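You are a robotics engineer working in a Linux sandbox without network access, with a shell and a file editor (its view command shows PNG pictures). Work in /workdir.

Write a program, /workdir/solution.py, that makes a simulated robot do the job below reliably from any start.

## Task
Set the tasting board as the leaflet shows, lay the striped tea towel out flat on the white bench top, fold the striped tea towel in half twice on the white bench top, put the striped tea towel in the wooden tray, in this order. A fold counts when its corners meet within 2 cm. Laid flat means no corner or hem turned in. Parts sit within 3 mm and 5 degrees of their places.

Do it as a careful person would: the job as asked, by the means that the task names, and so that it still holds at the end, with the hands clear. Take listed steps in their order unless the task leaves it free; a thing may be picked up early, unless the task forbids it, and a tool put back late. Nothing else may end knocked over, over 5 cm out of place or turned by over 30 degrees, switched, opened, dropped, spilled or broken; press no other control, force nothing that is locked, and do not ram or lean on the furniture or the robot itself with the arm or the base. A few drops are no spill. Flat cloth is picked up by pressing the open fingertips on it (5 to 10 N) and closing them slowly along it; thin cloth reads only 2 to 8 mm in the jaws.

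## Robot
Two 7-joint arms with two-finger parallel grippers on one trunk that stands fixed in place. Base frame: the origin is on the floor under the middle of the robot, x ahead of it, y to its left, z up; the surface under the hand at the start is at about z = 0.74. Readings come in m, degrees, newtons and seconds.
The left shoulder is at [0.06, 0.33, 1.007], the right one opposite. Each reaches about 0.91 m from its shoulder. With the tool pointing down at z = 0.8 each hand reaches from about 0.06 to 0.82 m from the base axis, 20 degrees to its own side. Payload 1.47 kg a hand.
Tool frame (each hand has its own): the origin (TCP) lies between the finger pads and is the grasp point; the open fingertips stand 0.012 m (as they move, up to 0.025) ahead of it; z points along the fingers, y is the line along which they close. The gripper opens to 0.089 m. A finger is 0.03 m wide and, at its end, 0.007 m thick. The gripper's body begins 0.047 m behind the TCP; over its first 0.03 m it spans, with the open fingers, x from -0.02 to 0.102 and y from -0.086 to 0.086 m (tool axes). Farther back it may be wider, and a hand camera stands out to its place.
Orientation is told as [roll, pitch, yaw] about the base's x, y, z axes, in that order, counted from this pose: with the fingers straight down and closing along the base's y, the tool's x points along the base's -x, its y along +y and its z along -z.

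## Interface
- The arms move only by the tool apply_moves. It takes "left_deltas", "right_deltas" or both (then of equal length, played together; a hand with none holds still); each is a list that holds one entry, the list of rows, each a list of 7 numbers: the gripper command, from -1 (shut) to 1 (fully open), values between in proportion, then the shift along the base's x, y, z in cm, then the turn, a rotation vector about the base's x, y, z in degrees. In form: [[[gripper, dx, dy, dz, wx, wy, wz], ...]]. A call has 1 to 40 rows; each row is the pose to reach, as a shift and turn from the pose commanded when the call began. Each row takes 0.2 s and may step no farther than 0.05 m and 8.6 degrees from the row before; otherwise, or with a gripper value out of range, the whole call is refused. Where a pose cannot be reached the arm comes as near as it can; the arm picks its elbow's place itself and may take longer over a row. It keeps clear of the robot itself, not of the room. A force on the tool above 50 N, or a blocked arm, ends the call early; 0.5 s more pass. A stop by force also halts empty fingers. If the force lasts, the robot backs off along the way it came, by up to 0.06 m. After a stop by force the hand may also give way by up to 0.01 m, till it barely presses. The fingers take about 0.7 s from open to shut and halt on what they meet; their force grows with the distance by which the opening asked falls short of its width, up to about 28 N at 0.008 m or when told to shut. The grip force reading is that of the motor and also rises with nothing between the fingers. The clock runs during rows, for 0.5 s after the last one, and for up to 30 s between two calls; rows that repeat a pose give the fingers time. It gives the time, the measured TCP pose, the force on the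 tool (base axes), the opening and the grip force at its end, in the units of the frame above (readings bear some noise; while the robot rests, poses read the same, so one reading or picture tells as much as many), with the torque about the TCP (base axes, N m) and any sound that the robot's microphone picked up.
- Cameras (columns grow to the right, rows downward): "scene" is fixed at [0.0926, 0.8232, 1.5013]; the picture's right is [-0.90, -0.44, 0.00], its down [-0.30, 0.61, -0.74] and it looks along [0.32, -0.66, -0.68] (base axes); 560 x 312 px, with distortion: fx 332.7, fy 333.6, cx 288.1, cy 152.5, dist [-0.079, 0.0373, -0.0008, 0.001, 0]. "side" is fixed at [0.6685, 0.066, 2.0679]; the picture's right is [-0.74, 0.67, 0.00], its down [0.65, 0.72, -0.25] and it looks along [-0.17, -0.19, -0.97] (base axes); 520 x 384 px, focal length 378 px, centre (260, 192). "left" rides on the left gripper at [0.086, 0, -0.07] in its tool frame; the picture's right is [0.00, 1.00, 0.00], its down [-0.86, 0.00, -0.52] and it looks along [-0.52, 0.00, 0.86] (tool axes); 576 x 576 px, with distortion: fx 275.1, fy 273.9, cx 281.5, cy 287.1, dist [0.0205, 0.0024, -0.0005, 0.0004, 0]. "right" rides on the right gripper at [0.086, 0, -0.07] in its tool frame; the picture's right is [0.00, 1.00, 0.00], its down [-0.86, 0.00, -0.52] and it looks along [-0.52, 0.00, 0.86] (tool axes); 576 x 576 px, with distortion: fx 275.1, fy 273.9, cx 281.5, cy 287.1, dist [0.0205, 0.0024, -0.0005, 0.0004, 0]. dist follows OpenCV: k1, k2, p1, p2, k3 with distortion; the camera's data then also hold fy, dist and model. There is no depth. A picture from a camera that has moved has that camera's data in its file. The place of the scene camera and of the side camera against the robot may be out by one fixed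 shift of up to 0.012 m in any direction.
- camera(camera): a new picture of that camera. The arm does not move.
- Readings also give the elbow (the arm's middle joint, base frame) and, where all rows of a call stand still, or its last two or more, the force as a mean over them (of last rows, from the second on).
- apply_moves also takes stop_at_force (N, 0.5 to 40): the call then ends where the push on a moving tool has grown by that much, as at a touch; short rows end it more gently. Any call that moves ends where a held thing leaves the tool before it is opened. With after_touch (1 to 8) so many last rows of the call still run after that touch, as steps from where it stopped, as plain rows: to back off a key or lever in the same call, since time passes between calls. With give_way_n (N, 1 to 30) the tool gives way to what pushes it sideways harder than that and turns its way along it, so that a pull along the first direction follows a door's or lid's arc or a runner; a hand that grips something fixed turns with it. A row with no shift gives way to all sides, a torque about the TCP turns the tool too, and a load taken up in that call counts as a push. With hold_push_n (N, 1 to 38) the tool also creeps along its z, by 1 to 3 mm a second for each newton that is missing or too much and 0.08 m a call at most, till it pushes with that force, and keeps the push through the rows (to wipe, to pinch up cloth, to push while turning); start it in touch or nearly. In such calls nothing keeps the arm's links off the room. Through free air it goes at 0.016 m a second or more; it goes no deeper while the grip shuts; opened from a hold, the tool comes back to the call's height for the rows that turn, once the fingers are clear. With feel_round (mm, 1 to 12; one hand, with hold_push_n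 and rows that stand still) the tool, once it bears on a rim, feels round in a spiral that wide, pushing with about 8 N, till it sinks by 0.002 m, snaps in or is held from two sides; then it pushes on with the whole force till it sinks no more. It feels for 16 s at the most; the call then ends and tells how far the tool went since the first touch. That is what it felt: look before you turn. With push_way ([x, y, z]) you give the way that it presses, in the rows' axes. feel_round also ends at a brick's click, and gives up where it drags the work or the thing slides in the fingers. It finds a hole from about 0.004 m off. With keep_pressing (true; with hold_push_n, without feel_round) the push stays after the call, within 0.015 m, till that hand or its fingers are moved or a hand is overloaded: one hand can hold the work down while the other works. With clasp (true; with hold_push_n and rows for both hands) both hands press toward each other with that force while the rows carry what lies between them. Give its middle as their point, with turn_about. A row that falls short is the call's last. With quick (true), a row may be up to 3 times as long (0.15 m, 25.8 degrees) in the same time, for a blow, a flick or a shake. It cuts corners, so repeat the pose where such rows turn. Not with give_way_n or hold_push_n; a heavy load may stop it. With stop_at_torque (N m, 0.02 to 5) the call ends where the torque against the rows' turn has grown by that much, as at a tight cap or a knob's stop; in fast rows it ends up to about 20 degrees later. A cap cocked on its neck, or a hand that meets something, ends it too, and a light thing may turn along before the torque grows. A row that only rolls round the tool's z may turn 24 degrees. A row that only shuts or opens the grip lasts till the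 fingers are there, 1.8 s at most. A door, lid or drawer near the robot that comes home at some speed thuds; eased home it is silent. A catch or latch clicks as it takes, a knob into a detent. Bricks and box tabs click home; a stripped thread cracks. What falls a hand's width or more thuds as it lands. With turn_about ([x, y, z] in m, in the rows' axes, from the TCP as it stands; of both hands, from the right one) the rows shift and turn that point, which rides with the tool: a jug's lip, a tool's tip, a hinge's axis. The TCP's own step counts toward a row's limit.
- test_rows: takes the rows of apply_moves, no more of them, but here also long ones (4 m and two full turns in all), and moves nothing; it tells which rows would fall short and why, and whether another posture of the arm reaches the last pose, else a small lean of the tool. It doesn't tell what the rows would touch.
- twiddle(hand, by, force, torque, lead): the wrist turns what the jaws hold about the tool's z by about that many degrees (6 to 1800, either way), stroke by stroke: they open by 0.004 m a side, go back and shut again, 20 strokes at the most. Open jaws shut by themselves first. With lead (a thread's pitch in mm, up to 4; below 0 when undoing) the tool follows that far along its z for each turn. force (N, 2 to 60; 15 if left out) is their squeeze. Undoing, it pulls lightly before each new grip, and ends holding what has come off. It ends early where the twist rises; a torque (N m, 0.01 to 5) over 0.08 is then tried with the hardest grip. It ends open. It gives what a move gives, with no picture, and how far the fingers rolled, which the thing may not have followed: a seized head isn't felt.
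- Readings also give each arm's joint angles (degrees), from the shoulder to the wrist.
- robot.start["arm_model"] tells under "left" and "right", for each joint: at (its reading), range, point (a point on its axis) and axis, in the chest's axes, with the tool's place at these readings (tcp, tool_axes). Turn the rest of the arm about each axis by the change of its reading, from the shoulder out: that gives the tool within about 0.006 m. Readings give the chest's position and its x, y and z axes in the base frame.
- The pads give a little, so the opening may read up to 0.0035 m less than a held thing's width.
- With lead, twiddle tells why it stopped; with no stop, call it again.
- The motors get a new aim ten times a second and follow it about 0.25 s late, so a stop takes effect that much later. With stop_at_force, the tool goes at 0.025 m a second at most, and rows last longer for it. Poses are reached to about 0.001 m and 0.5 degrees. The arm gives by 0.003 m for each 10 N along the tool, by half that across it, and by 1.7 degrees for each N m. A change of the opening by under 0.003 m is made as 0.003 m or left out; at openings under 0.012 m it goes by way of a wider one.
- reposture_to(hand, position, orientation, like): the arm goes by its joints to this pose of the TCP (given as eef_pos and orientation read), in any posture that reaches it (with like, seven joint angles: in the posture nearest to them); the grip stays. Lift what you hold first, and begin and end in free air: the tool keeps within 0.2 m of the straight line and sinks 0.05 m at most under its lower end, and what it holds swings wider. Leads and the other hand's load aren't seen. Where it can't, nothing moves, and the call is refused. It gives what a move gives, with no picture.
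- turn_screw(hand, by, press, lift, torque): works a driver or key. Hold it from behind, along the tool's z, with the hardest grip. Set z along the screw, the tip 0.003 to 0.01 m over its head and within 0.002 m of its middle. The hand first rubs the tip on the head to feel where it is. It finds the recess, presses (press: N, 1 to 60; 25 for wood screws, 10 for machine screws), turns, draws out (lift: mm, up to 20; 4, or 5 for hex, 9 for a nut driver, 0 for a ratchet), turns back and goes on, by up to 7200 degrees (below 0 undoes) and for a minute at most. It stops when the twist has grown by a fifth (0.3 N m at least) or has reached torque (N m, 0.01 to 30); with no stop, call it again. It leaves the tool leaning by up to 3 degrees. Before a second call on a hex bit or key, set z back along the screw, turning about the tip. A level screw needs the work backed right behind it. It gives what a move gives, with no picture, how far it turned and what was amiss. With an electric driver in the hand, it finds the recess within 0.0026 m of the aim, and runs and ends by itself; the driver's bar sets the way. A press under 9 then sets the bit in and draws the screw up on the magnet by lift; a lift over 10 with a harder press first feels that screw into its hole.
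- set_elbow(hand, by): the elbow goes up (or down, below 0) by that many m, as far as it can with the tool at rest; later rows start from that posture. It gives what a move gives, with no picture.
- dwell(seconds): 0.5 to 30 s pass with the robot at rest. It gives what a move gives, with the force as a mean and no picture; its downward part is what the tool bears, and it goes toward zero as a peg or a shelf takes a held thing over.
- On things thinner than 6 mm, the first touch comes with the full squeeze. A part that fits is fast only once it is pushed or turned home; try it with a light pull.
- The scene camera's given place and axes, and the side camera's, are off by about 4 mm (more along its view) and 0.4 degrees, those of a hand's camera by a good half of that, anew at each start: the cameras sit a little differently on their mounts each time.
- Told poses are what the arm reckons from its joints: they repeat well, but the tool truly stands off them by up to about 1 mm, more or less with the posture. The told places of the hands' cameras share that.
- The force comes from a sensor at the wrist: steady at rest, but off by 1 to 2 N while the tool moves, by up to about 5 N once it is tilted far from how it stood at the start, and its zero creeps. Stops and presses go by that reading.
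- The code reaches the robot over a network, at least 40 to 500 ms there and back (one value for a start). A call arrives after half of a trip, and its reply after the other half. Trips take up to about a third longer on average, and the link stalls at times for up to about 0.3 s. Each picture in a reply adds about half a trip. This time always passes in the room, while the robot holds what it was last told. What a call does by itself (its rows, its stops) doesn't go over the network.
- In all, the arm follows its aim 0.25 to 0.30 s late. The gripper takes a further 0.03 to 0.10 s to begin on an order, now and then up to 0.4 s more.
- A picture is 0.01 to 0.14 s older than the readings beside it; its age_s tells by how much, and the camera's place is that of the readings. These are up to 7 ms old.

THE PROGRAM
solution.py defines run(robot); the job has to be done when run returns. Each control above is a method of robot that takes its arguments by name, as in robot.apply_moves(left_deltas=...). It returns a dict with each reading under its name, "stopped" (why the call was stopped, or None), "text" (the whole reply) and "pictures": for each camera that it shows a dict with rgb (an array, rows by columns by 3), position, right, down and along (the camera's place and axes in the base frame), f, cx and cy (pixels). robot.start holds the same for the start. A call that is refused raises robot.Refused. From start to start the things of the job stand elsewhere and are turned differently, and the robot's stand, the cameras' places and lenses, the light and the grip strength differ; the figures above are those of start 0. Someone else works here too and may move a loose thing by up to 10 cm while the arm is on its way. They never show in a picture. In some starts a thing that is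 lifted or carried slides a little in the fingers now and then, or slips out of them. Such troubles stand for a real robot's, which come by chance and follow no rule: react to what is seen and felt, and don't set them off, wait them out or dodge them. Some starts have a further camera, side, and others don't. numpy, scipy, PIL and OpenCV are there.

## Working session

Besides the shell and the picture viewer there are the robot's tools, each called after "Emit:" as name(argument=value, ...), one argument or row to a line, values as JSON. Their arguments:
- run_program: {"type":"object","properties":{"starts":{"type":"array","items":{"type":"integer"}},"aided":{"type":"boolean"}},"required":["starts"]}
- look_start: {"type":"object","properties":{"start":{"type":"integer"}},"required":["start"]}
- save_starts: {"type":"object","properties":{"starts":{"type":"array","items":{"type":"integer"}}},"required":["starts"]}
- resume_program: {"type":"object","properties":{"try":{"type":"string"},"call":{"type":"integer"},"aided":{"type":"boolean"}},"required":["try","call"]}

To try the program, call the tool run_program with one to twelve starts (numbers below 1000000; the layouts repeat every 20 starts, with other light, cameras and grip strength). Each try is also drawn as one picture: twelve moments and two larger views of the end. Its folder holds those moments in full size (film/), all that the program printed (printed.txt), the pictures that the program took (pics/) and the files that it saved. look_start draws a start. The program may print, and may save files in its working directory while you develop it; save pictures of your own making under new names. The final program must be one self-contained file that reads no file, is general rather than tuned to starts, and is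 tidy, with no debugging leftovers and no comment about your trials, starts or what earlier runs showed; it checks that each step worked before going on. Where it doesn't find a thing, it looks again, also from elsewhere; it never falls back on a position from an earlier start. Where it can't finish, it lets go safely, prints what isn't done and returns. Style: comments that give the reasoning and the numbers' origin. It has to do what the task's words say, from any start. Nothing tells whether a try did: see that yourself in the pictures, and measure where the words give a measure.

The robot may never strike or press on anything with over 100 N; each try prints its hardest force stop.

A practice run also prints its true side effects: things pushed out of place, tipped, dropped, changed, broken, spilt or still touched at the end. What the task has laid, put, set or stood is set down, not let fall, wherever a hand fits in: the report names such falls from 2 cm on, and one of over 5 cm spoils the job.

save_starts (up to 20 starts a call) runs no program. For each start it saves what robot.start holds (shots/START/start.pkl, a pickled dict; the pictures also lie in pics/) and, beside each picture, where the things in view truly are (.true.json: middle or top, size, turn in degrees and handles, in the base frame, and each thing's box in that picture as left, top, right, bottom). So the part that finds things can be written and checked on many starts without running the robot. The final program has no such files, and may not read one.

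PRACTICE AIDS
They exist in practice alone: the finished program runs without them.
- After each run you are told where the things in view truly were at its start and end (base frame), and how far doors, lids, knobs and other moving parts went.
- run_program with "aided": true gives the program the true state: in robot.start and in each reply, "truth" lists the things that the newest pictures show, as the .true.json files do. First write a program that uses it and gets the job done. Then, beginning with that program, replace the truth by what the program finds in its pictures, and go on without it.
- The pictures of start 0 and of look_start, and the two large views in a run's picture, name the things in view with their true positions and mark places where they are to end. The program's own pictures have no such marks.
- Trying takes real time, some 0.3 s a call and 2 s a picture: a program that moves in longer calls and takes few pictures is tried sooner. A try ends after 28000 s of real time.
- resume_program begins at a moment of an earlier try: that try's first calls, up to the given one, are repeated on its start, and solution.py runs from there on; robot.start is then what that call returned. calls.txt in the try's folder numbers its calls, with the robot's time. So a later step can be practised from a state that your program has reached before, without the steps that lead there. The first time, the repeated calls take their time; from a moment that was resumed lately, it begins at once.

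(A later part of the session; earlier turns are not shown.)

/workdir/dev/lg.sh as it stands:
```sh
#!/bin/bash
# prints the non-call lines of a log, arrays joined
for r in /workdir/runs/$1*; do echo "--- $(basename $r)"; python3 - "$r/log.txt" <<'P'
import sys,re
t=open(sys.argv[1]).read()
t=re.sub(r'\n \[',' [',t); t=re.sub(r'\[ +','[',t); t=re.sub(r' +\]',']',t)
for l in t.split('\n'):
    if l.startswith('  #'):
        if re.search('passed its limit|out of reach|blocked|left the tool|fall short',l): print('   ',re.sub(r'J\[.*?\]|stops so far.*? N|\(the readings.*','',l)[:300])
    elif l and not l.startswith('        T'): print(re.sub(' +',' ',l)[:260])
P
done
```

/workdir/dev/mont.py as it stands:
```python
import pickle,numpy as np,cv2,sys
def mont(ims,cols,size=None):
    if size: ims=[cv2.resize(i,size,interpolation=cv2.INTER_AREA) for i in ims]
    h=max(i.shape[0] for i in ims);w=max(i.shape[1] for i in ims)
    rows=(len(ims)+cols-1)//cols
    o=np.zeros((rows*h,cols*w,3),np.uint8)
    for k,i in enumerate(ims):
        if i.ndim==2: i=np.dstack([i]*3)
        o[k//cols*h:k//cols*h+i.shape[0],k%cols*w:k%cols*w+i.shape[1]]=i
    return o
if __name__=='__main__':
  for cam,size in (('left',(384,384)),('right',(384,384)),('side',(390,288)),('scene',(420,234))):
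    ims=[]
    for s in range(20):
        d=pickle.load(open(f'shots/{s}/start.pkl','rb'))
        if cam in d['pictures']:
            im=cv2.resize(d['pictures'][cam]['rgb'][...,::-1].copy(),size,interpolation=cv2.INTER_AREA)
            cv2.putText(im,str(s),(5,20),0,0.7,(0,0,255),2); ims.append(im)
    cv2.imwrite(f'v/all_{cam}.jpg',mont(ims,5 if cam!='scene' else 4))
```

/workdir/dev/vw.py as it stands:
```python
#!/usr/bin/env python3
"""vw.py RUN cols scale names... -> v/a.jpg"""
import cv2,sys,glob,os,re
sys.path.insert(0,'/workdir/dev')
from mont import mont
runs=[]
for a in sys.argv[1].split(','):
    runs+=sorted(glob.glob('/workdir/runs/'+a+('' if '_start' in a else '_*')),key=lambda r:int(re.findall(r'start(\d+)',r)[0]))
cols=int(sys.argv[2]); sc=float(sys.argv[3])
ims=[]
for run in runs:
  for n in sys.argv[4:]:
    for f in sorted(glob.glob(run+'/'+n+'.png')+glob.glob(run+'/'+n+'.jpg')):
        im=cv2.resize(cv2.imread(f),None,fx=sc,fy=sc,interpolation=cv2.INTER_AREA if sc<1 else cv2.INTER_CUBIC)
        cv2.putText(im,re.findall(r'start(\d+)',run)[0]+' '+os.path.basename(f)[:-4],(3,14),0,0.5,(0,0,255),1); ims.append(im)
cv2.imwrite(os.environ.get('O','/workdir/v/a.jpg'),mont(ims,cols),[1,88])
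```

Emit:
resume_program(
  try="010_start9",
  call=118,
  aided=true,
)

```text
start 9: the program ran to its end; ended at 421 s after 49 calls; force stops 0; side effects: none; picture: runs/014_start9/film.png
truly, at the start (base frame, m): tasting board middle [0.669, 0.124, 0.749], turned -179.0 degrees; brewing cup middle [0.614, 0.273, 0.768], turned 154.0 degrees; china lid middle [0.581, 0.426, 0.754], turned 150.0 degrees; tasting bowl middle [0.5, 0.229, 0.759], turned -66.0 degrees; tasting bowl middle [0.512, 0.322, 0.759], turned 120.0 degrees; tasting bowl middle [0.473, 0.136, 0.759], turned -37.0 degrees; striped tea towel middle [0.608, -0.115, 0.758], its own corners [[0.53, -0.09, 0.741], [0.586, -0.147, 0.741], [0.713, -0.08, 0.741], [0.606, -0.015, 0.741]], 22% lying open; white bench top top [0.696, -0.11, 0.74], turned -90.0 degrees; towel tray top [0.536, -0.47, 0.745], turned -90.0 degrees; wooden tray middle [0.536, -0.47, 0.752], turned -90.0 degrees
truly, at the end (base frame, m): tasting board middle [0.669, 0.124, 0.749], turned -179.0 degrees; brewing cup middle [0.614, 0.273, 0.768], turned 154.0 degrees; china lid middle [0.581, 0.426, 0.754], turned 150.0 degrees; tasting bowl middle [0.5, 0.229, 0.759], turned -66.0 degrees; tasting bowl middle [0.512, 0.322, 0.759], turned 120.0 degrees; tasting bowl middle [0.473, 0.136, 0.759], turned -37.0 degrees; striped tea towel middle [0.523, -0.475, 0.76], its own corners [[0.52, -0.38, 0.747], [0.421, -0.401, 0.754], [0.486, -0.42, 0.761], [0.525, -0.41, 0.746]], 25% lying open; white bench top top [0.696, -0.11, 0.74], turned -90.0 degrees; towel tray top [0.536, -0.47, 0.745], turned -90.0 degrees; wooden tray middle [0.536, -0.47, 0.752], turned -90.0 degrees
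```

```bash
cd /workdir; dev/lg.sh 014; rm v/a.jpg; python3 dev/vw.py 014 4 0.8 'o[34]' 'pics/1[7-9]*' 'pics/2*' 
```

```text
--- 014_start9
LOOK 2 call 3 sides [0.284 0.3886 0.2921 0.3952 0.4935 0.479] z [0.751 0.741 0.747 0.743] 0.98 0.751
PINCH {'left': 0.0028, 'right': 0.0028}
hang [[0.528 -0.292 0.771] [0.542 -0.01 0.77] [0.558 0.005 0.771] [0.559 -0.286 0.769]]
hang [[0.73 -0.135 0.772] [0.484 0.01 0.772] [0.477 0.03 0.772] [0.734 -0.108 0.771]] 0.07144
laid [[0.696 -0.197 0.741] [0.444 -0.055 0.749] [0.432 -0.039 0.751] [0.691 -0.177 0.747]]
LOOK 3 call 18 sides [0.2838 0.0202 0.2876 0.0206 0.3018 0.2701] z [0.741 0.748 0.75 0.746] 0.5 0.76
end [[0.698 -0.187 0.741] [0.45 -0.049 0.748] [0.439 -0.032 0.75] [0.693 -0.167 0.746]]
((0.5192264914512634, -0.1887127012014389), (0.19537866115570068, 0.30309584736824036), 61.725135803222656)
th 61.46
PINCH {'left': 0.0116, 'right': 0.004}
hang2 [[0.575 -0.179 0.741] [0.513 -0.176 0.745] [0.541 -0.093 0.776] [0.578 -0.104 0.789]]
laid2 [[0.541 -0.171 0.741] [0.491 -0.169 0.764] [0.511 -0.06 0.742] [0.557 -0.042 0.741]]
LOOK 4 call 34 sides [0.0531 0.1106 0.049 0.1291 0.1147 0.1433] z [0.741 0.756 0.746 0.741] 0.28 0.774
end2 [[0.54 -0.171 0.741] [0.487 -0.168 0.756] [0.511 -0.06 0.746] [0.557 -0.043 0.741]] 0.144
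PINCH {'right': 0.0024}
hang3 [[0.593 -0.161 0.741] [0.561 -0.18 0.741] [0.681 -0.103 0.803] [0.691 -0.093 0.81]]
laid3 [[0.52 -0.38 0.748] [0.421 -0.401 0.754] [0.488 -0.426 0.757] [0.513 -0.412 0.748]]
end3 [[0.52 -0.38 0.747] [0.421 -0.401 0.754] [0.486 -0.42 0.761] [0.525 -0.41 0.746]] 0.1047 {'name': 'striped tea towel', 'centre': [0.523, -0.475, 0.76], 'corners': [[0.611, -0.515, 0.775], [0.642, -0.426, 0.746], [0.412, -0.411, 0.746], [0.444, -0.549, 0.7
```

View /workdir/v/a.jpg

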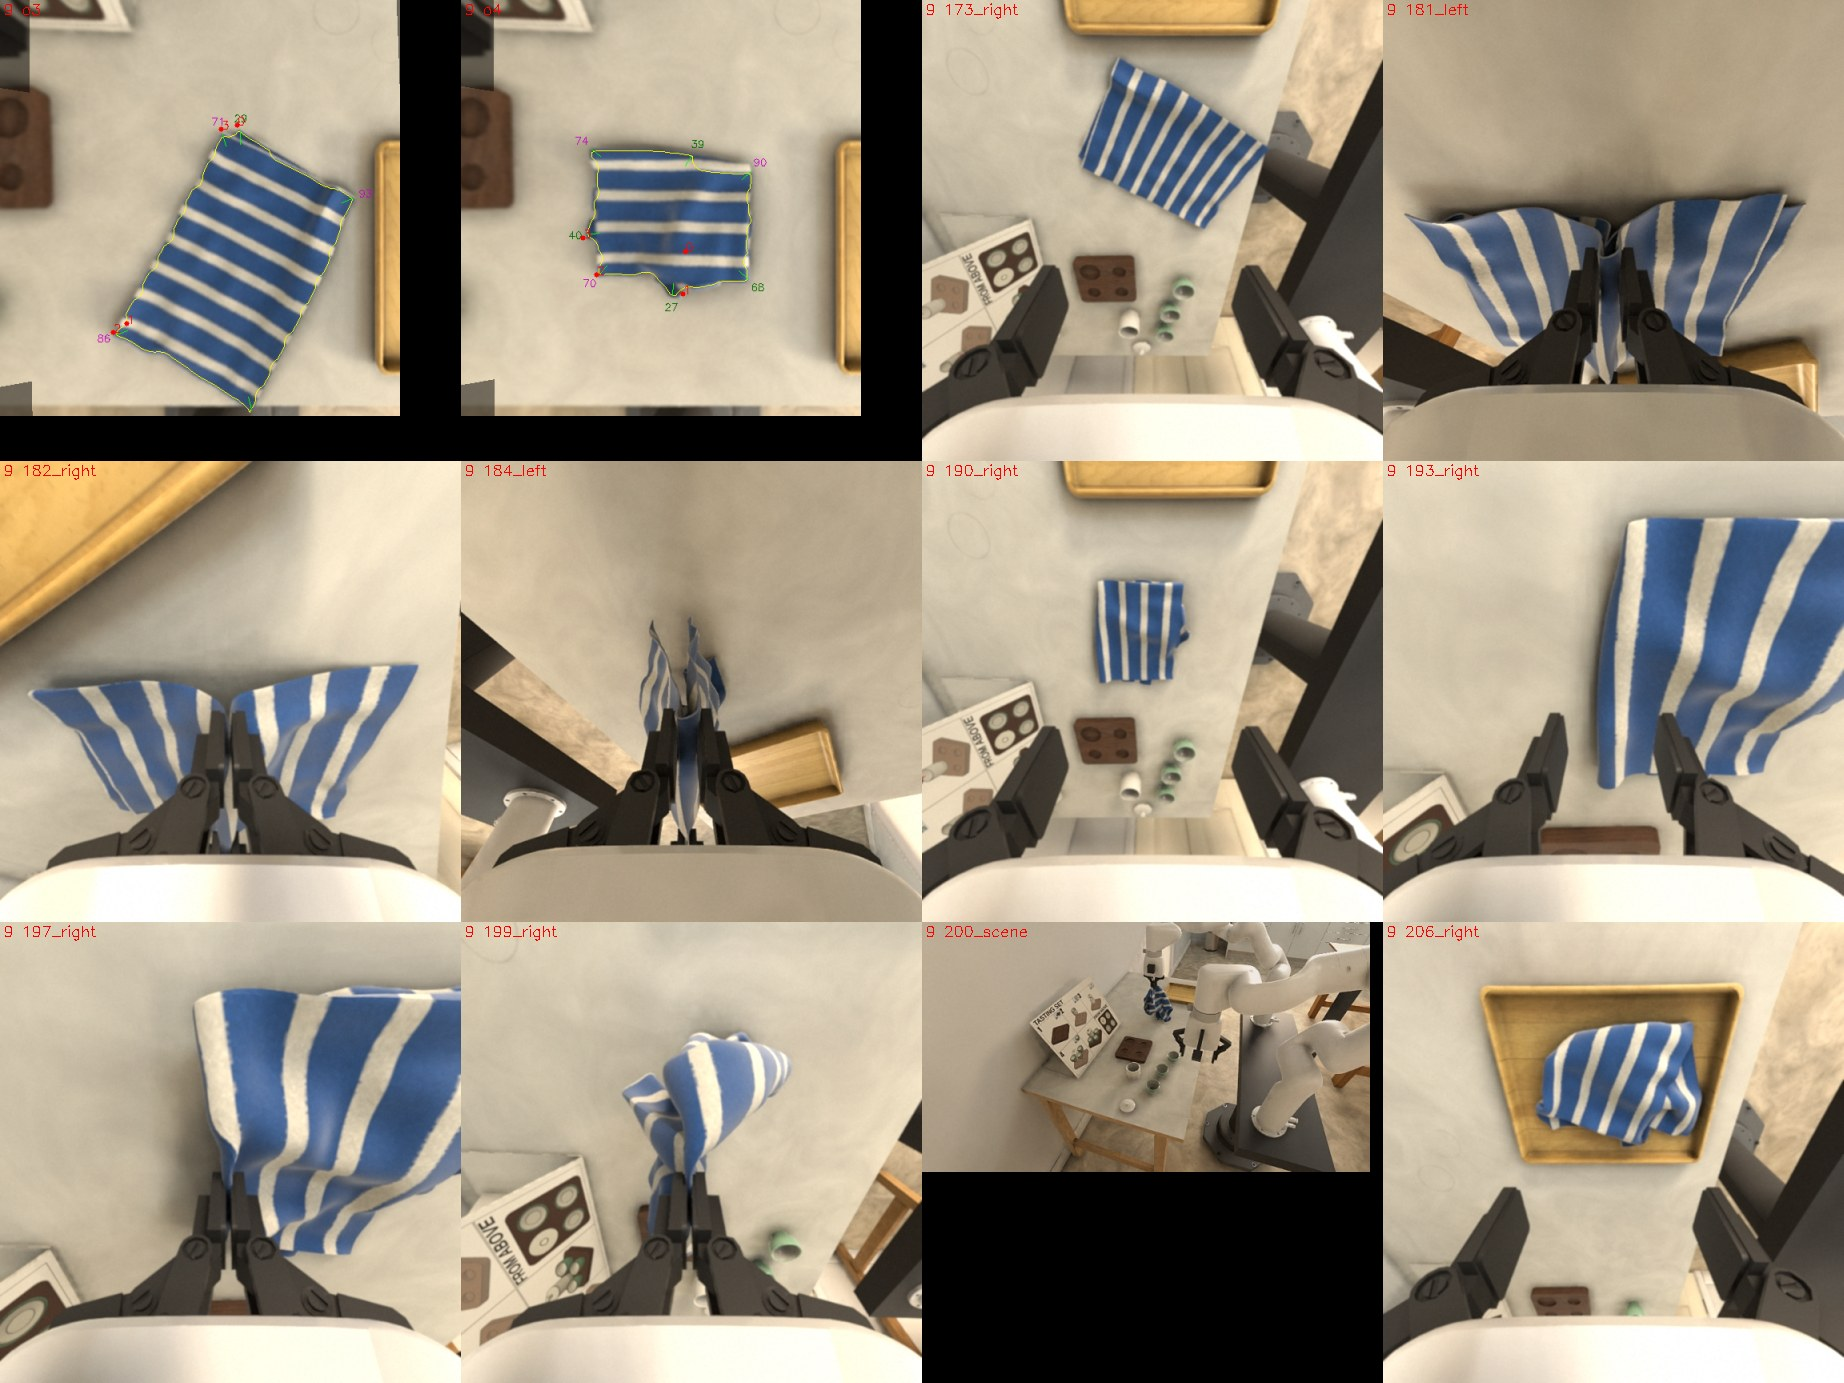

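```bash
cd /workdir && ls . src dev runs && cat src/10_motion.py src/20_camera.py
```

```text
.:
__pycache__
dev
mk.sh
pics
runs
shots
solution.py
src
start0
v

dev:
base0.py
dbg.py
draw.py
kin.py
lay.py
ld.py
lg.sh
mont.py
ov.py
pin.py
t_tips.py
t_turn.py
vw.py
x1.py
x2.py
x3.py
x4.py
x5.py
x_common.py
xc.py

runs:
002_start0
003_start0
004_start0
004_start11
004_start13
004_start14
004_start2
004_start5
004_start7
004_start9
005_start14
005_start2
005_start5
005_start9
006_start6
007_start1
007_start10
007_start11
007_start13
007_start15
007_start17
007_start2
007_start5
007_start8
007_start9
008_start1
008_start12
008_start16
008_start3
008_start5
008_start9
009_start9
010_start9
011_start9
012_start9
013_start9
014_start9

src:
10_motion.py
20_camera.py
50_towel_see.py
import numpy as np
import cv2
from scipy.optimize import least_squares
from scipy.spatial.transform import Rotation

HANDS = ("left", "right")
SHOULDER = {"left": np.array([0.06, 0.33]), "right": np.array([0.06, -0.33])}
TOOL_DOWN = np.diag([-1.0, 1.0, -1.0])   # tool axes (columns) at orientation 0, 0, 0
FULL_GAP = 0.089


class Failed(Exception):
    """A step that could not be done, even after its retries."""


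def unit(v):
    v = np.asarray(v, float)
    return v / max(np.linalg.norm(v), 1e-9)


def heading(v):
    return np.degrees(np.arctan2(v[1], v[0]))


def direction(degrees):
    return np.array([np.cos(np.radians(degrees)), np.sin(np.radians(degrees))])


def left_of(v):
    return np.array([-v[1], v[0]])


def wrap(degrees):
    return (degrees + 180.0) % 360.0 - 180.0


def dist(a, b):
    return float(np.linalg.norm(np.asarray(a, float) - b))


class Pose:
    """A hand's place, yaw, lean and opening.

    The yaw is not wrapped, so that it also says which way round the wrist turns. The lean is
    a level vector: the way in which the fingertips swing out of the vertical, in degrees.
    """

    def __init__(self, xy, z, yaw, lean=(0.0, 0.0), gap=FULL_GAP):
        self.xy = np.array(xy[:2], float)
        self.z, self.yaw, self.gap = float(z), float(yaw), float(gap)
        self.lean = np.array(lean, float)

    def but(self, **changes):
        fields = dict(xy=self.xy, z=self.z, yaw=self.yaw, lean=self.lean, gap=self.gap)
        return Pose(**{**fields, **changes})

    def toward(self, other, t):
        return Pose(*(a + t * (b - a) for a, b in zip(self._fields(), other._fields())))

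    def _fields(self):
        return self.xy, self.z, self.yaw, self.lean, self.gap

    @property
    def pos(self):
        return np.array([*self.xy, self.z])

    @property
    def rot(self):
        tilt = Rotation.from_rotvec([self.lean[1], -self.lean[0], 0.0], degrees=True)
        return tilt * Rotation.from_euler("z", self.yaw, degrees=True)

    @property
    def axes(self):
        return self.rot.as_matrix() @ TOOL_DOWN


def mid_yaw(hand, xy):
    """The yaw at which the last joint is mid-range: the camera side faces away from the shoulder."""
    return 180.0 + heading(np.asarray(xy[:2]) - SHOULDER[hand])


def wind(hand, xy, yaw):
    """The same yaw, wound so that the last joint has it within its range."""
    return mid_yaw(hand, xy) + wrap(yaw - mid_yaw(hand, xy))


def hand_balls(hand, pose):
    """Balls (x, y, z, radius) that cover a hand, its wrist and the near part of its forearm."""
    jaw = pose.gap / 2
    # In tool axes, from the gripper's data and from side views of one hand by the other.
    balls = [(0.093, 0, -0.085, 0.022), (0.06, 0, -0.11, 0.014),      # camera and stalk
             (-0.04, 0, -0.105, 0.026),                               # box on the back
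             (0, 0, -0.18, 0.045), (0, 0, -0.25, 0.055)]              # wrist
    for side in (1, -1):
        balls += [(0, side * (jaw + 0.005), 0.003, 0.018), (0, side * (jaw + 0.012), -0.035, 0.02),
                  (0, side * (jaw + 0.027), -0.07, 0.018),            # finger and knuckle
                  (0, side * 0.028, -0.076, 0.03), (0, side * 0.018, -0.13, 0.04)]   # body
    balls = np.array(balls)
    balls[:, :3] = pose.pos + balls[:, :3] @ pose.axes.T
    # The forearm comes from the shoulder's side and passes the wrist on its right.
    back = np.append(unit(SHOULDER[hand] - balls[4, :2]), 0.0)
    right, up = np.append(left_of(back), 0.0), np.array([0.0, 0.0, 1.0])
    arm = [balls[4, :3] + b * back + r * right + u * up
           for b, r, u in ((0.076, 0, 0), (0.076, 0.05, 0), (0.16, 0.04, 0.04), (0.24, 0, 0.07))]
    return np.vstack([balls, np.column_stack([arm, np.full(len(arm), 0.052)])])


def room_between(left, right):
    """The narrowest gap between the two hands at these poses."""
    a, b = hand_balls("left", left), hand_balls("right", right)
    return (np.linalg.norm(a[:, None, :3] - b[:, :3], axis=2) - a[:, None, 3] - b[:, 3]).min()


def stretch(hand, pose):
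    """How far the wrist's bend is from the shoulder; 0.645 m at most for a straight arm."""
    wrist = pose.pos - 0.247 * pose.axes[:, 2]
    return np.linalg.norm(wrist - np.append(SHOULDER[hand], 1.007)) - 0.076


class Arms:
    """Absolute moves on top of the robot's relative rows."""

    def __init__(self, robot):
        self.robot = robot
        self.reply = robot.start
        self.pose = {h: self.measured(h) for h in HANDS}

    def measured(self, hand):
        pos = self.reply[hand + "_eef_pos"]
        rot = Rotation.from_euler("xyz", self.reply[hand + "_orientation"], degrees=True)
        fingers = rot.apply([0.0, 0.0, -1.0])
        lean = unit(fingers[:2]) * np.degrees(np.arccos(np.clip(-fingers[2], -1, 1)))
        yaw = (Pose(pos, 0, 0, lean).rot.inv() * rot).as_euler("xyz", degrees=True)[2]
        # The last joint's reading tells the winding; the two arms count it in mirrored senses.
        joint = self.reply[hand + "_joint angles"][6] * (1 if hand == "left" else -1)
        near = mid_yaw(hand, pos) + joint
        return Pose(pos, pos[2], near + wrap(yaw - near), lean, self.gap(hand))

    def gap(self, hand):
        return self.reply[hand + "_finger_gap"]

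    def force(self, hand):
        return np.array(self.reply.get(hand + "_mean force") or self.reply[hand + "_force"])

    def _rows(self, paths):
        args = {}
        for hand, path in paths.items():
            start, rows, last = self.pose[hand], [], np.zeros(3)
            for pose in path:
                turn = (pose.rot * start.rot.inv()).as_rotvec(degrees=True)
                other = turn - 360.0 * unit(turn)   # the same turn, told the long way round
                last = turn if dist(turn, last) <= dist(other, last) else other
                grip = np.clip(2 * pose.gap / FULL_GAP - 1, -1, 1)
                rows.append([float(v) for v in (grip, *(100 * (pose.pos - start.pos)), *last)])
            args[hand + "_deltas"] = [rows]
        return args

    def play(self, paths, **options):
        """Plays one pose a row for each hand. True if every hand got to its last pose."""
        count = len(next(iter(paths.values())))
        for first in range(0, count, 40):
            part = {h: p[first:first + 40] for h, p in paths.items()}
            self.reply = self.robot.apply_moves(**self._rows(part), **options)
            arrived = self.reply["stopped"] is None
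            for hand, path in part.items():
                want, got = path[-1], self.measured(hand)
                # The hand trails its aim by up to 3 mm as a call ends; more means that the
                # robot has dropped the aim, and its rows then count from where the hand is.
                off = (dist(want.pos, got.pos) > 0.005
                       or (want.rot * got.rot.inv()).magnitude() > np.radians(3))
                if off or self.reply["stopped"] or "hold_push_n" in options:
                    want = got.but(gap=want.gap)
                self.pose[hand] = want
                arrived = arrived and not off
            if not arrived:
                return False
        return True

    def trace(self, ways, step=0.04, turn=8.0, rest=0):
        """Rows through each hand's waypoints, the hands in step, easing in and out."""
        ways = {h: [self.pose[h]] + (w if isinstance(w, list) else [w]) for h, w in ways.items()}
        legs = len(next(iter(ways.values()))) - 1
        cost = [max(max(dist(w[i].pos, w[i + 1].pos) / step,
                        (abs(w[i].yaw - w[i + 1].yaw) + dist(w[i].lean, w[i + 1].lean)) / turn,
                        1e-3) for w in ways.values()) for i in range(legs)]
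        marks = np.concatenate([[0.0], np.cumsum(cost)])
        count = int(np.ceil(marks[-1])) + (1 if marks[-1] > 0.5 else 0)
        speed = np.ones(count)
        speed[[0, -1]] = 0.5
        stations = np.interp(np.cumsum(speed) / speed.sum() * marks[-1], marks, range(legs + 1))
        paths = {}
        for hand, w in ways.items():
            legs_at = np.minimum(stations.astype(int), legs - 1)
            path = [w[i].toward(w[i + 1], s - i).but(gap=w[i + 1].gap)
                    for i, s in zip(legs_at, stations)]
            paths[hand] = path + [path[-1]] * rest
        return paths

    def move(self, ways, step=0.04, turn=8.0, rest=0, **options):
        return self.play(self.trace(ways, step, turn, rest), **options)

    def can(self, ways):
        """Whether the arms would follow these waypoints; nothing moves."""
        paths = self.trace(ways, step=0.08, turn=20.0)
        reply = self.robot.test_rows(**self._rows({h: p[:40] for h, p in paths.items()}))
        return "fall short" not in reply["text"]

    def picture(self, camera):
        self.reply = {**self.reply, **self.robot.camera(camera=camera)}
        return self.reply["pictures"][camera]


# ---------------------------------------------------------------------------- pictures

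def project(pic, points):
    """Pixels of base-frame points (OpenCV's lens model); NaN behind the camera."""
    d = np.asarray(points, float) - pic["position"]
    depth = d @ pic["along"]
    depth = np.where(depth > 1e-3, depth, np.nan)
    x, y = (d @ pic["right"]) / depth, (d @ pic["down"]) / depth
    if pic.get("dist") is not None:
        k1, k2, p1, p2, k3 = pic["dist"]
        r2 = x * x + y * y
        gain = 1 + r2 * (k1 + r2 * (k2 + r2 * k3))
        x, y = (x * gain + 2 * p1 * x * y + p2 * (r2 + 2 * x * x),
                y * gain + p1 * (r2 + 2 * y * y) + 2 * p2 * x * y)
    return np.stack([pic["cx"] + pic["f"] * x, pic["cy"] + pic.get("fy", pic["f"]) * y], -1)


def unobstructed(uv):
    """Pixels of a hand camera that the open fingers and the gripper's body leave free."""
    u, v = uv[..., 0], uv[..., 1]
    return (u > 1) & (u < 574) & (v > 1) & ((v < 330) | ((u > 192) & (u < 374) & (v < 495)))


class Plan:
    """A hand camera's picture redrawn as seen from straight above, true to scale at height z.

    Rows run along x and columns along y.
    """

    def __init__(self, pic, low, high, z, cell=0.001):
        self.low, self.cell = np.array(low, float), cell
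        xs, ys = (np.arange(a, b, cell) for a, b in zip(low, high))
        self.xy = np.stack(np.meshgrid(xs, ys, indexing="ij"), -1)
        uv = project(pic, np.dstack([self.xy, np.full(self.xy.shape[:2], z)]))
        uv = np.nan_to_num(uv, nan=-9.0).astype(np.float32)
        self.seen = unobstructed(uv)
        self.rgb = cv2.remap(pic["rgb"].astype(np.float32), uv[..., 0], uv[..., 1],
                             cv2.INTER_LINEAR, borderMode=cv2.BORDER_REPLICATE)

    def sample(self, image, xy):
        """The image's values at base-frame places, from the nearest cell."""
        index = np.rint((np.asarray(xy) - self.low) / self.cell).astype(int)
        return image[np.clip(index[..., 0], 0, image.shape[0] - 1),
                     np.clip(index[..., 1], 0, image.shape[1] - 1)]

    def disc(self, diameter):
        size = 2 * int(diameter / self.cell / 2) + 1
        return cv2.getStructuringElement(cv2.MORPH_ELLIPSE, (size, size))

    def closed(self, mask, diameter):
        return cv2.morphologyEx(mask.astype(np.uint8), cv2.MORPH_CLOSE, self.disc(diameter)) > 0

    def opened(self, mask, diameter):
        return cv2.morphologyEx(mask.astype(np.uint8), cv2.MORPH_OPEN, self.disc(diameter)) > 0

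    def outlines(self, mask):
        """Each blob's outline in base-frame metres, the largest blob first."""
        found, _ = cv2.findContours(mask.astype(np.uint8), cv2.RETR_EXTERNAL, cv2.CHAIN_APPROX_NONE)
        found = sorted(found, key=cv2.contourArea, reverse=True)
        return [self.low + self.cell * c[:, 0, ::-1] for c in found]

    def filled(self, outline):
        mask = np.zeros(self.seen.shape, np.uint8)
        cells = np.rint((outline - self.low) / self.cell).astype(np.int32)[:, ::-1]
        return cv2.fillPoly(mask, [np.ascontiguousarray(cells)], 1) > 0

    def balanced(self):
        """The colours divided by the bench top's, which takes out the light and the colour cast.

        The top is the commonest bright, nearly grey thing in any view of the bench.
        """
        pixels = self.rgb[self.seen][::7] + 1.0
        bright = pixels[pixels.sum(1) >= np.percentile(pixels.sum(1), 60)]
        tint = bright[:, 2] / bright[:, 0]
        grey = bright[(tint > 0.6) & (tint < 1.25)]
        return (self.rgb + 1.0) / np.median(grey if len(grey) > 20 else bright, axis=0)


def area_of(outline):
    return cv2.contourArea(outline.astype(np.float32))
```

```bash
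cd /workdir && cat src/50_towel_see.py dev/dbg.py dev/draw.py mk.sh dev/lg.sh dev/vw.py
```

```text
# ---------------------------------------------------------------------------- seeing the towel

# The towel, measured lying flat: the stripes run along its length; each edge band is blue.
TOWEL_LENGTH, TOWEL_WIDTH = 0.33, 0.282
STRIPE_PERIOD, WHITE_STRIPE, EDGE_BANDS = 0.038, 0.0125, (0.026, 0.016)


class Tip:
    """A point that sticks out of the towel's outline.

    match is near 1 where the stripes round it are those of a corner lying open.
    """

    def __init__(self, xy, inward, match, along=None, band=None):
        self.xy, self.inward, self.match, self.along, self.band = xy, inward, match, along, band


class TowelView:
    """The towel's blue stripes and outline in a plan of the bench."""

    def __init__(self, plan):
        self.plan = plan
        colour = plan.balanced()
        # Lit folds still have twice as much blue as red; the bluest shadows have 1.3 times.
        blue = (colour[..., 2] > 1.6 * colour[..., 0]) & (colour[..., 2] > 0.25) & plan.seen
        blue = plan.opened(blue, 0.003)
        blobs = plan.outlines(plan.closed(blue, 0.031))   # bridges the white stripes
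        self.found = bool(blobs) and area_of(blobs[0]) > 0.002
        if self.found:
            self.outline = blobs[0]
            self.mask = plan.filled(self.outline)
            self.blue = blue & self.mask
            self.area = area_of(self.outline)
            self.centre = plan.xy[self.mask].mean(0)
            hidden = np.pad(~plan.seen[1:-1, 1:-1], 1, constant_values=True)
            self.whole = not (cv2.dilate(hidden.astype(np.uint8), plan.disc(0.007))[self.mask]).any()

    def tips(self):
        """The outline's convex points, each tried against the pattern of a corner."""
        line, reach = self.outline, int(0.024 / self.plan.cell)
        chord = (np.roll(line, reach, 0) + np.roll(line, -reach, 0)) / 2
        jut = np.linalg.norm(chord - line, axis=1) * self.plan.sample(self.mask, chord)
        tips = []
        for i in np.argsort(-jut):
            if jut[i] < 0.0075:
                break
            if all(dist(line[i], t.xy) > 0.022 for t in tips):
                tips.append(self._as_corner(line[i], unit(chord[i] - line[i])))
        return tips

    def _as_corner(self, xy, inward):
        # A patch of 45 by 62 mm from the corner on takes in the edge band, the first white
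        # stripe and part of the next blue one; a 10 mm margin round it has to be bare bench.
        u, v = (a.ravel() for a in np.meshgrid(np.arange(-0.0085, 0.045, 0.003),
                                               np.arange(-0.0085, 0.062, 0.003)))
        shifts = np.stack(np.meshgrid(*[np.arange(-0.004, 0.0041, 0.002)] * 2), -1).reshape(-1, 2)
        best = Tip(xy, inward, 0.0)
        for band in EDGE_BANDS:
            inside = (u > 0) & (v > 0)
            stripe = inside & ((v < band) | ((v - band) % STRIPE_PERIOD > WHITE_STRIPE))
            parts = (stripe, inside & ~stripe, (u < 0) & (v > 0), v < 0)
            for side in (1, -1):
                for turn in np.arange(-28.0, 29.0, 4.0):
                    along = direction(heading(inward) - 45 * side + turn)
                    across = side * left_of(along)
                    patch = np.outer(u, along) + np.outer(v, across)
                    right = self.plan.sample(self.blue, xy + shifts[:, None] + patch) == stripe
                    score = np.prod([right[:, part].mean(1) for part in parts], axis=0)
                    k = np.argmax(score)
                    if score[k] > best.match:
                        best = Tip(xy + shifts[k], unit(along + across), score[k], along, band)
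        return best if best.match > 0.5 else Tip(xy, inward, best.match)

# ---------------- development only ----------------
import time as _time, pickle as _pickle
_T0=_time.time(); _LOG=[]; _N=[0]
def log(*a):
    with open('log.txt','a') as f: f.write(' '.join(np.array2string(x,precision=4,suppress_small=True) if isinstance(x,np.ndarray) else (f'{x:.4g}' if isinstance(x,float) else str(x)) for x in a)+'\n')
def truth(r,name): return [t for t in (r.get('truth') or []) if t['name']==name]
class Spy:
    def __init__(s,robot):
        s.r=robot; s.start=robot.start; s.Refused=robot.Refused; s.n=0; s.truth=robot.start.get('truth')
        if 'left_eef_pos' not in s.start: s.start={**s.start,**s.dwell(seconds=0.5)}
    def __getattr__(s,name):
        f=getattr(s.r,name)
        def g(**kw):
            r=f(**kw); s.n+=1
            if r.get('truth'): s.truth=r['truth']
            if name=='camera':
                c=kw['camera']; p=r['pictures'][c]
                _pickle.dump({'pic':{k:v for k,v in p.items() if k!='rgb'},'truth':r.get('truth'),'r':{k:v for k,v in r.items() if k not in('pictures','truth','text')}},open(f'c{s.n:03d}_{c}.pkl','wb'))
                log(f'  #{s.n} camera {c}')
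            elif name=='test_rows':
                if 'fall short' in r['text']: log(f'  #{s.n} test',r['text'][:260])
            else:
                hs=[h for h in HANDS if h+'_deltas' in kw] or ([kw['hand']] if 'hand' in kw else [])
                extra=[l for l in r['text'].split('\n') if not l.startswith(('clock','left_','right_','chest','left joints','right joints'))]
                o={k:v for k,v in kw.items() if 'deltas' not in k}
                t=truth(r,'striped tea towel')
                log(f"  #{s.n} {r['clock']:.1f}s/{_time.time()-_T0:.0f} {name[:5]}",o or '',*[f"{h[0]} n{len(kw.get(h+'_deltas',[[]])[0])} {r[h+'_eef_pos']} {r[h+'_orientation']} F{r.get(h+'_mean force') or r[h+'_force']} g{r[h+'_finger_gap']}/{r[h+'_gripper_force']} J{[int(j) for j in r[h+'_joint angles']]}" for h in hs],*[e[:230] for e in extra], ('\n        T '+str(t[0]['own_corners'])+' '+str(t[0]['lies_open'])+' '+str(t[0]['top_z'])) if t and globals().get('LOGT') else '')
            return r
        return g
def draw_view(V,tips=(),C=None,extra=()):
    P=V.plan; o=np.clip(P.rgb,0,255).astype(np.uint8)[...,::-1].copy(); o[~P.seen]//=2
    o=np.ascontiguousarray(o[::-1,::-1]); H,W=o.shape[:2]
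    px=lambda q:(int(W-1-(q[1]-P.low[1])/P.cell),int(H-1-(q[0]-P.low[0])/P.cell))
    if V.found: cv2.polylines(o,[np.array([px(q) for q in V.outline[::3]])],True,(0,255,255),1)
    for t in tips:
        cv2.line(o,px(t.xy),px(t.xy+0.015*t.inward),(0,255,0),1); cv2.putText(o,f'{100*t.match:.0f}',px(t.xy-0.016*t.inward+[-.004,.008]),0,0.42,(0,110,0) if t.match<0.7 else (200,0,200),1)
    if C is not None:
        for k,c in enumerate(C): cv2.circle(o,px(c),3,(0,0,255),-1); cv2.putText(o,str(k),px(c),0,0.5,(0,0,255))
    for q in extra: cv2.circle(o,px(q),10,(255,255,255),2)
    return o
#!/bin/bash
cd /workdir; cat src/10_motion.py src/20_camera.py src/50_towel_see.py dev/dbg.py dev/draw.py "$@" > solution.py; python3 -m py_compile solution.py
#!/bin/bash
# prints the non-call lines of a log, arrays joined
for r in /workdir/runs/$1*; do echo "--- $(basename $r)"; python3 - "$r/log.txt" <<'P'
import sys,re
t=open(sys.argv[1]).read()
t=re.sub(r'\n \[',' [',t); t=re.sub(r'\[ +','[',t); t=re.sub(r' +\]',']',t)
for l in t.split('\n'):
    if l.startswith('  #'):
        if re.search('passed its limit|out of reach|blocked|left the tool|fall short',l): print('   ',re.sub(r'J\[.*?\]|stops so far.*? N|\(the readings.*','',l)[:300])
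    elif l and not l.startswith('        T'): print(re.sub(' +',' ',l)[:260])
P
done
#!/usr/bin/env python3
"""vw.py RUN cols scale names... -> v/a.jpg"""
import cv2,sys,glob,os,re
sys.path.insert(0,'/workdir/dev')
from mont import mont
runs=[]
for a in sys.argv[1].split(','):
    runs+=sorted(glob.glob('/workdir/runs/'+a+('' if '_start' in a else '_*')),key=lambda r:int(re.findall(r'start(\d+)',r)[0]))
cols=int(sys.argv[2]); sc=float(sys.argv[3])
ims=[]
for run in runs:
  for n in sys.argv[4:]:
    for f in sorted(glob.glob(run+'/'+n+'.png')+glob.glob(run+'/'+n+'.jpg')):
        im=cv2.resize(cv2.imread(f),None,fx=sc,fy=sc,interpolation=cv2.INTER_AREA if sc<1 else cv2.INTER_CUBIC)
        cv2.putText(im,re.findall(r'start(\d+)',run)[0]+' '+os.path.basename(f)[:-4],(3,14),0,0.5,(0,0,255),1); ims.append(im)
cv2.imwrite(os.environ.get('O','/workdir/v/a.jpg'),mont(ims,cols),[1,88])
```

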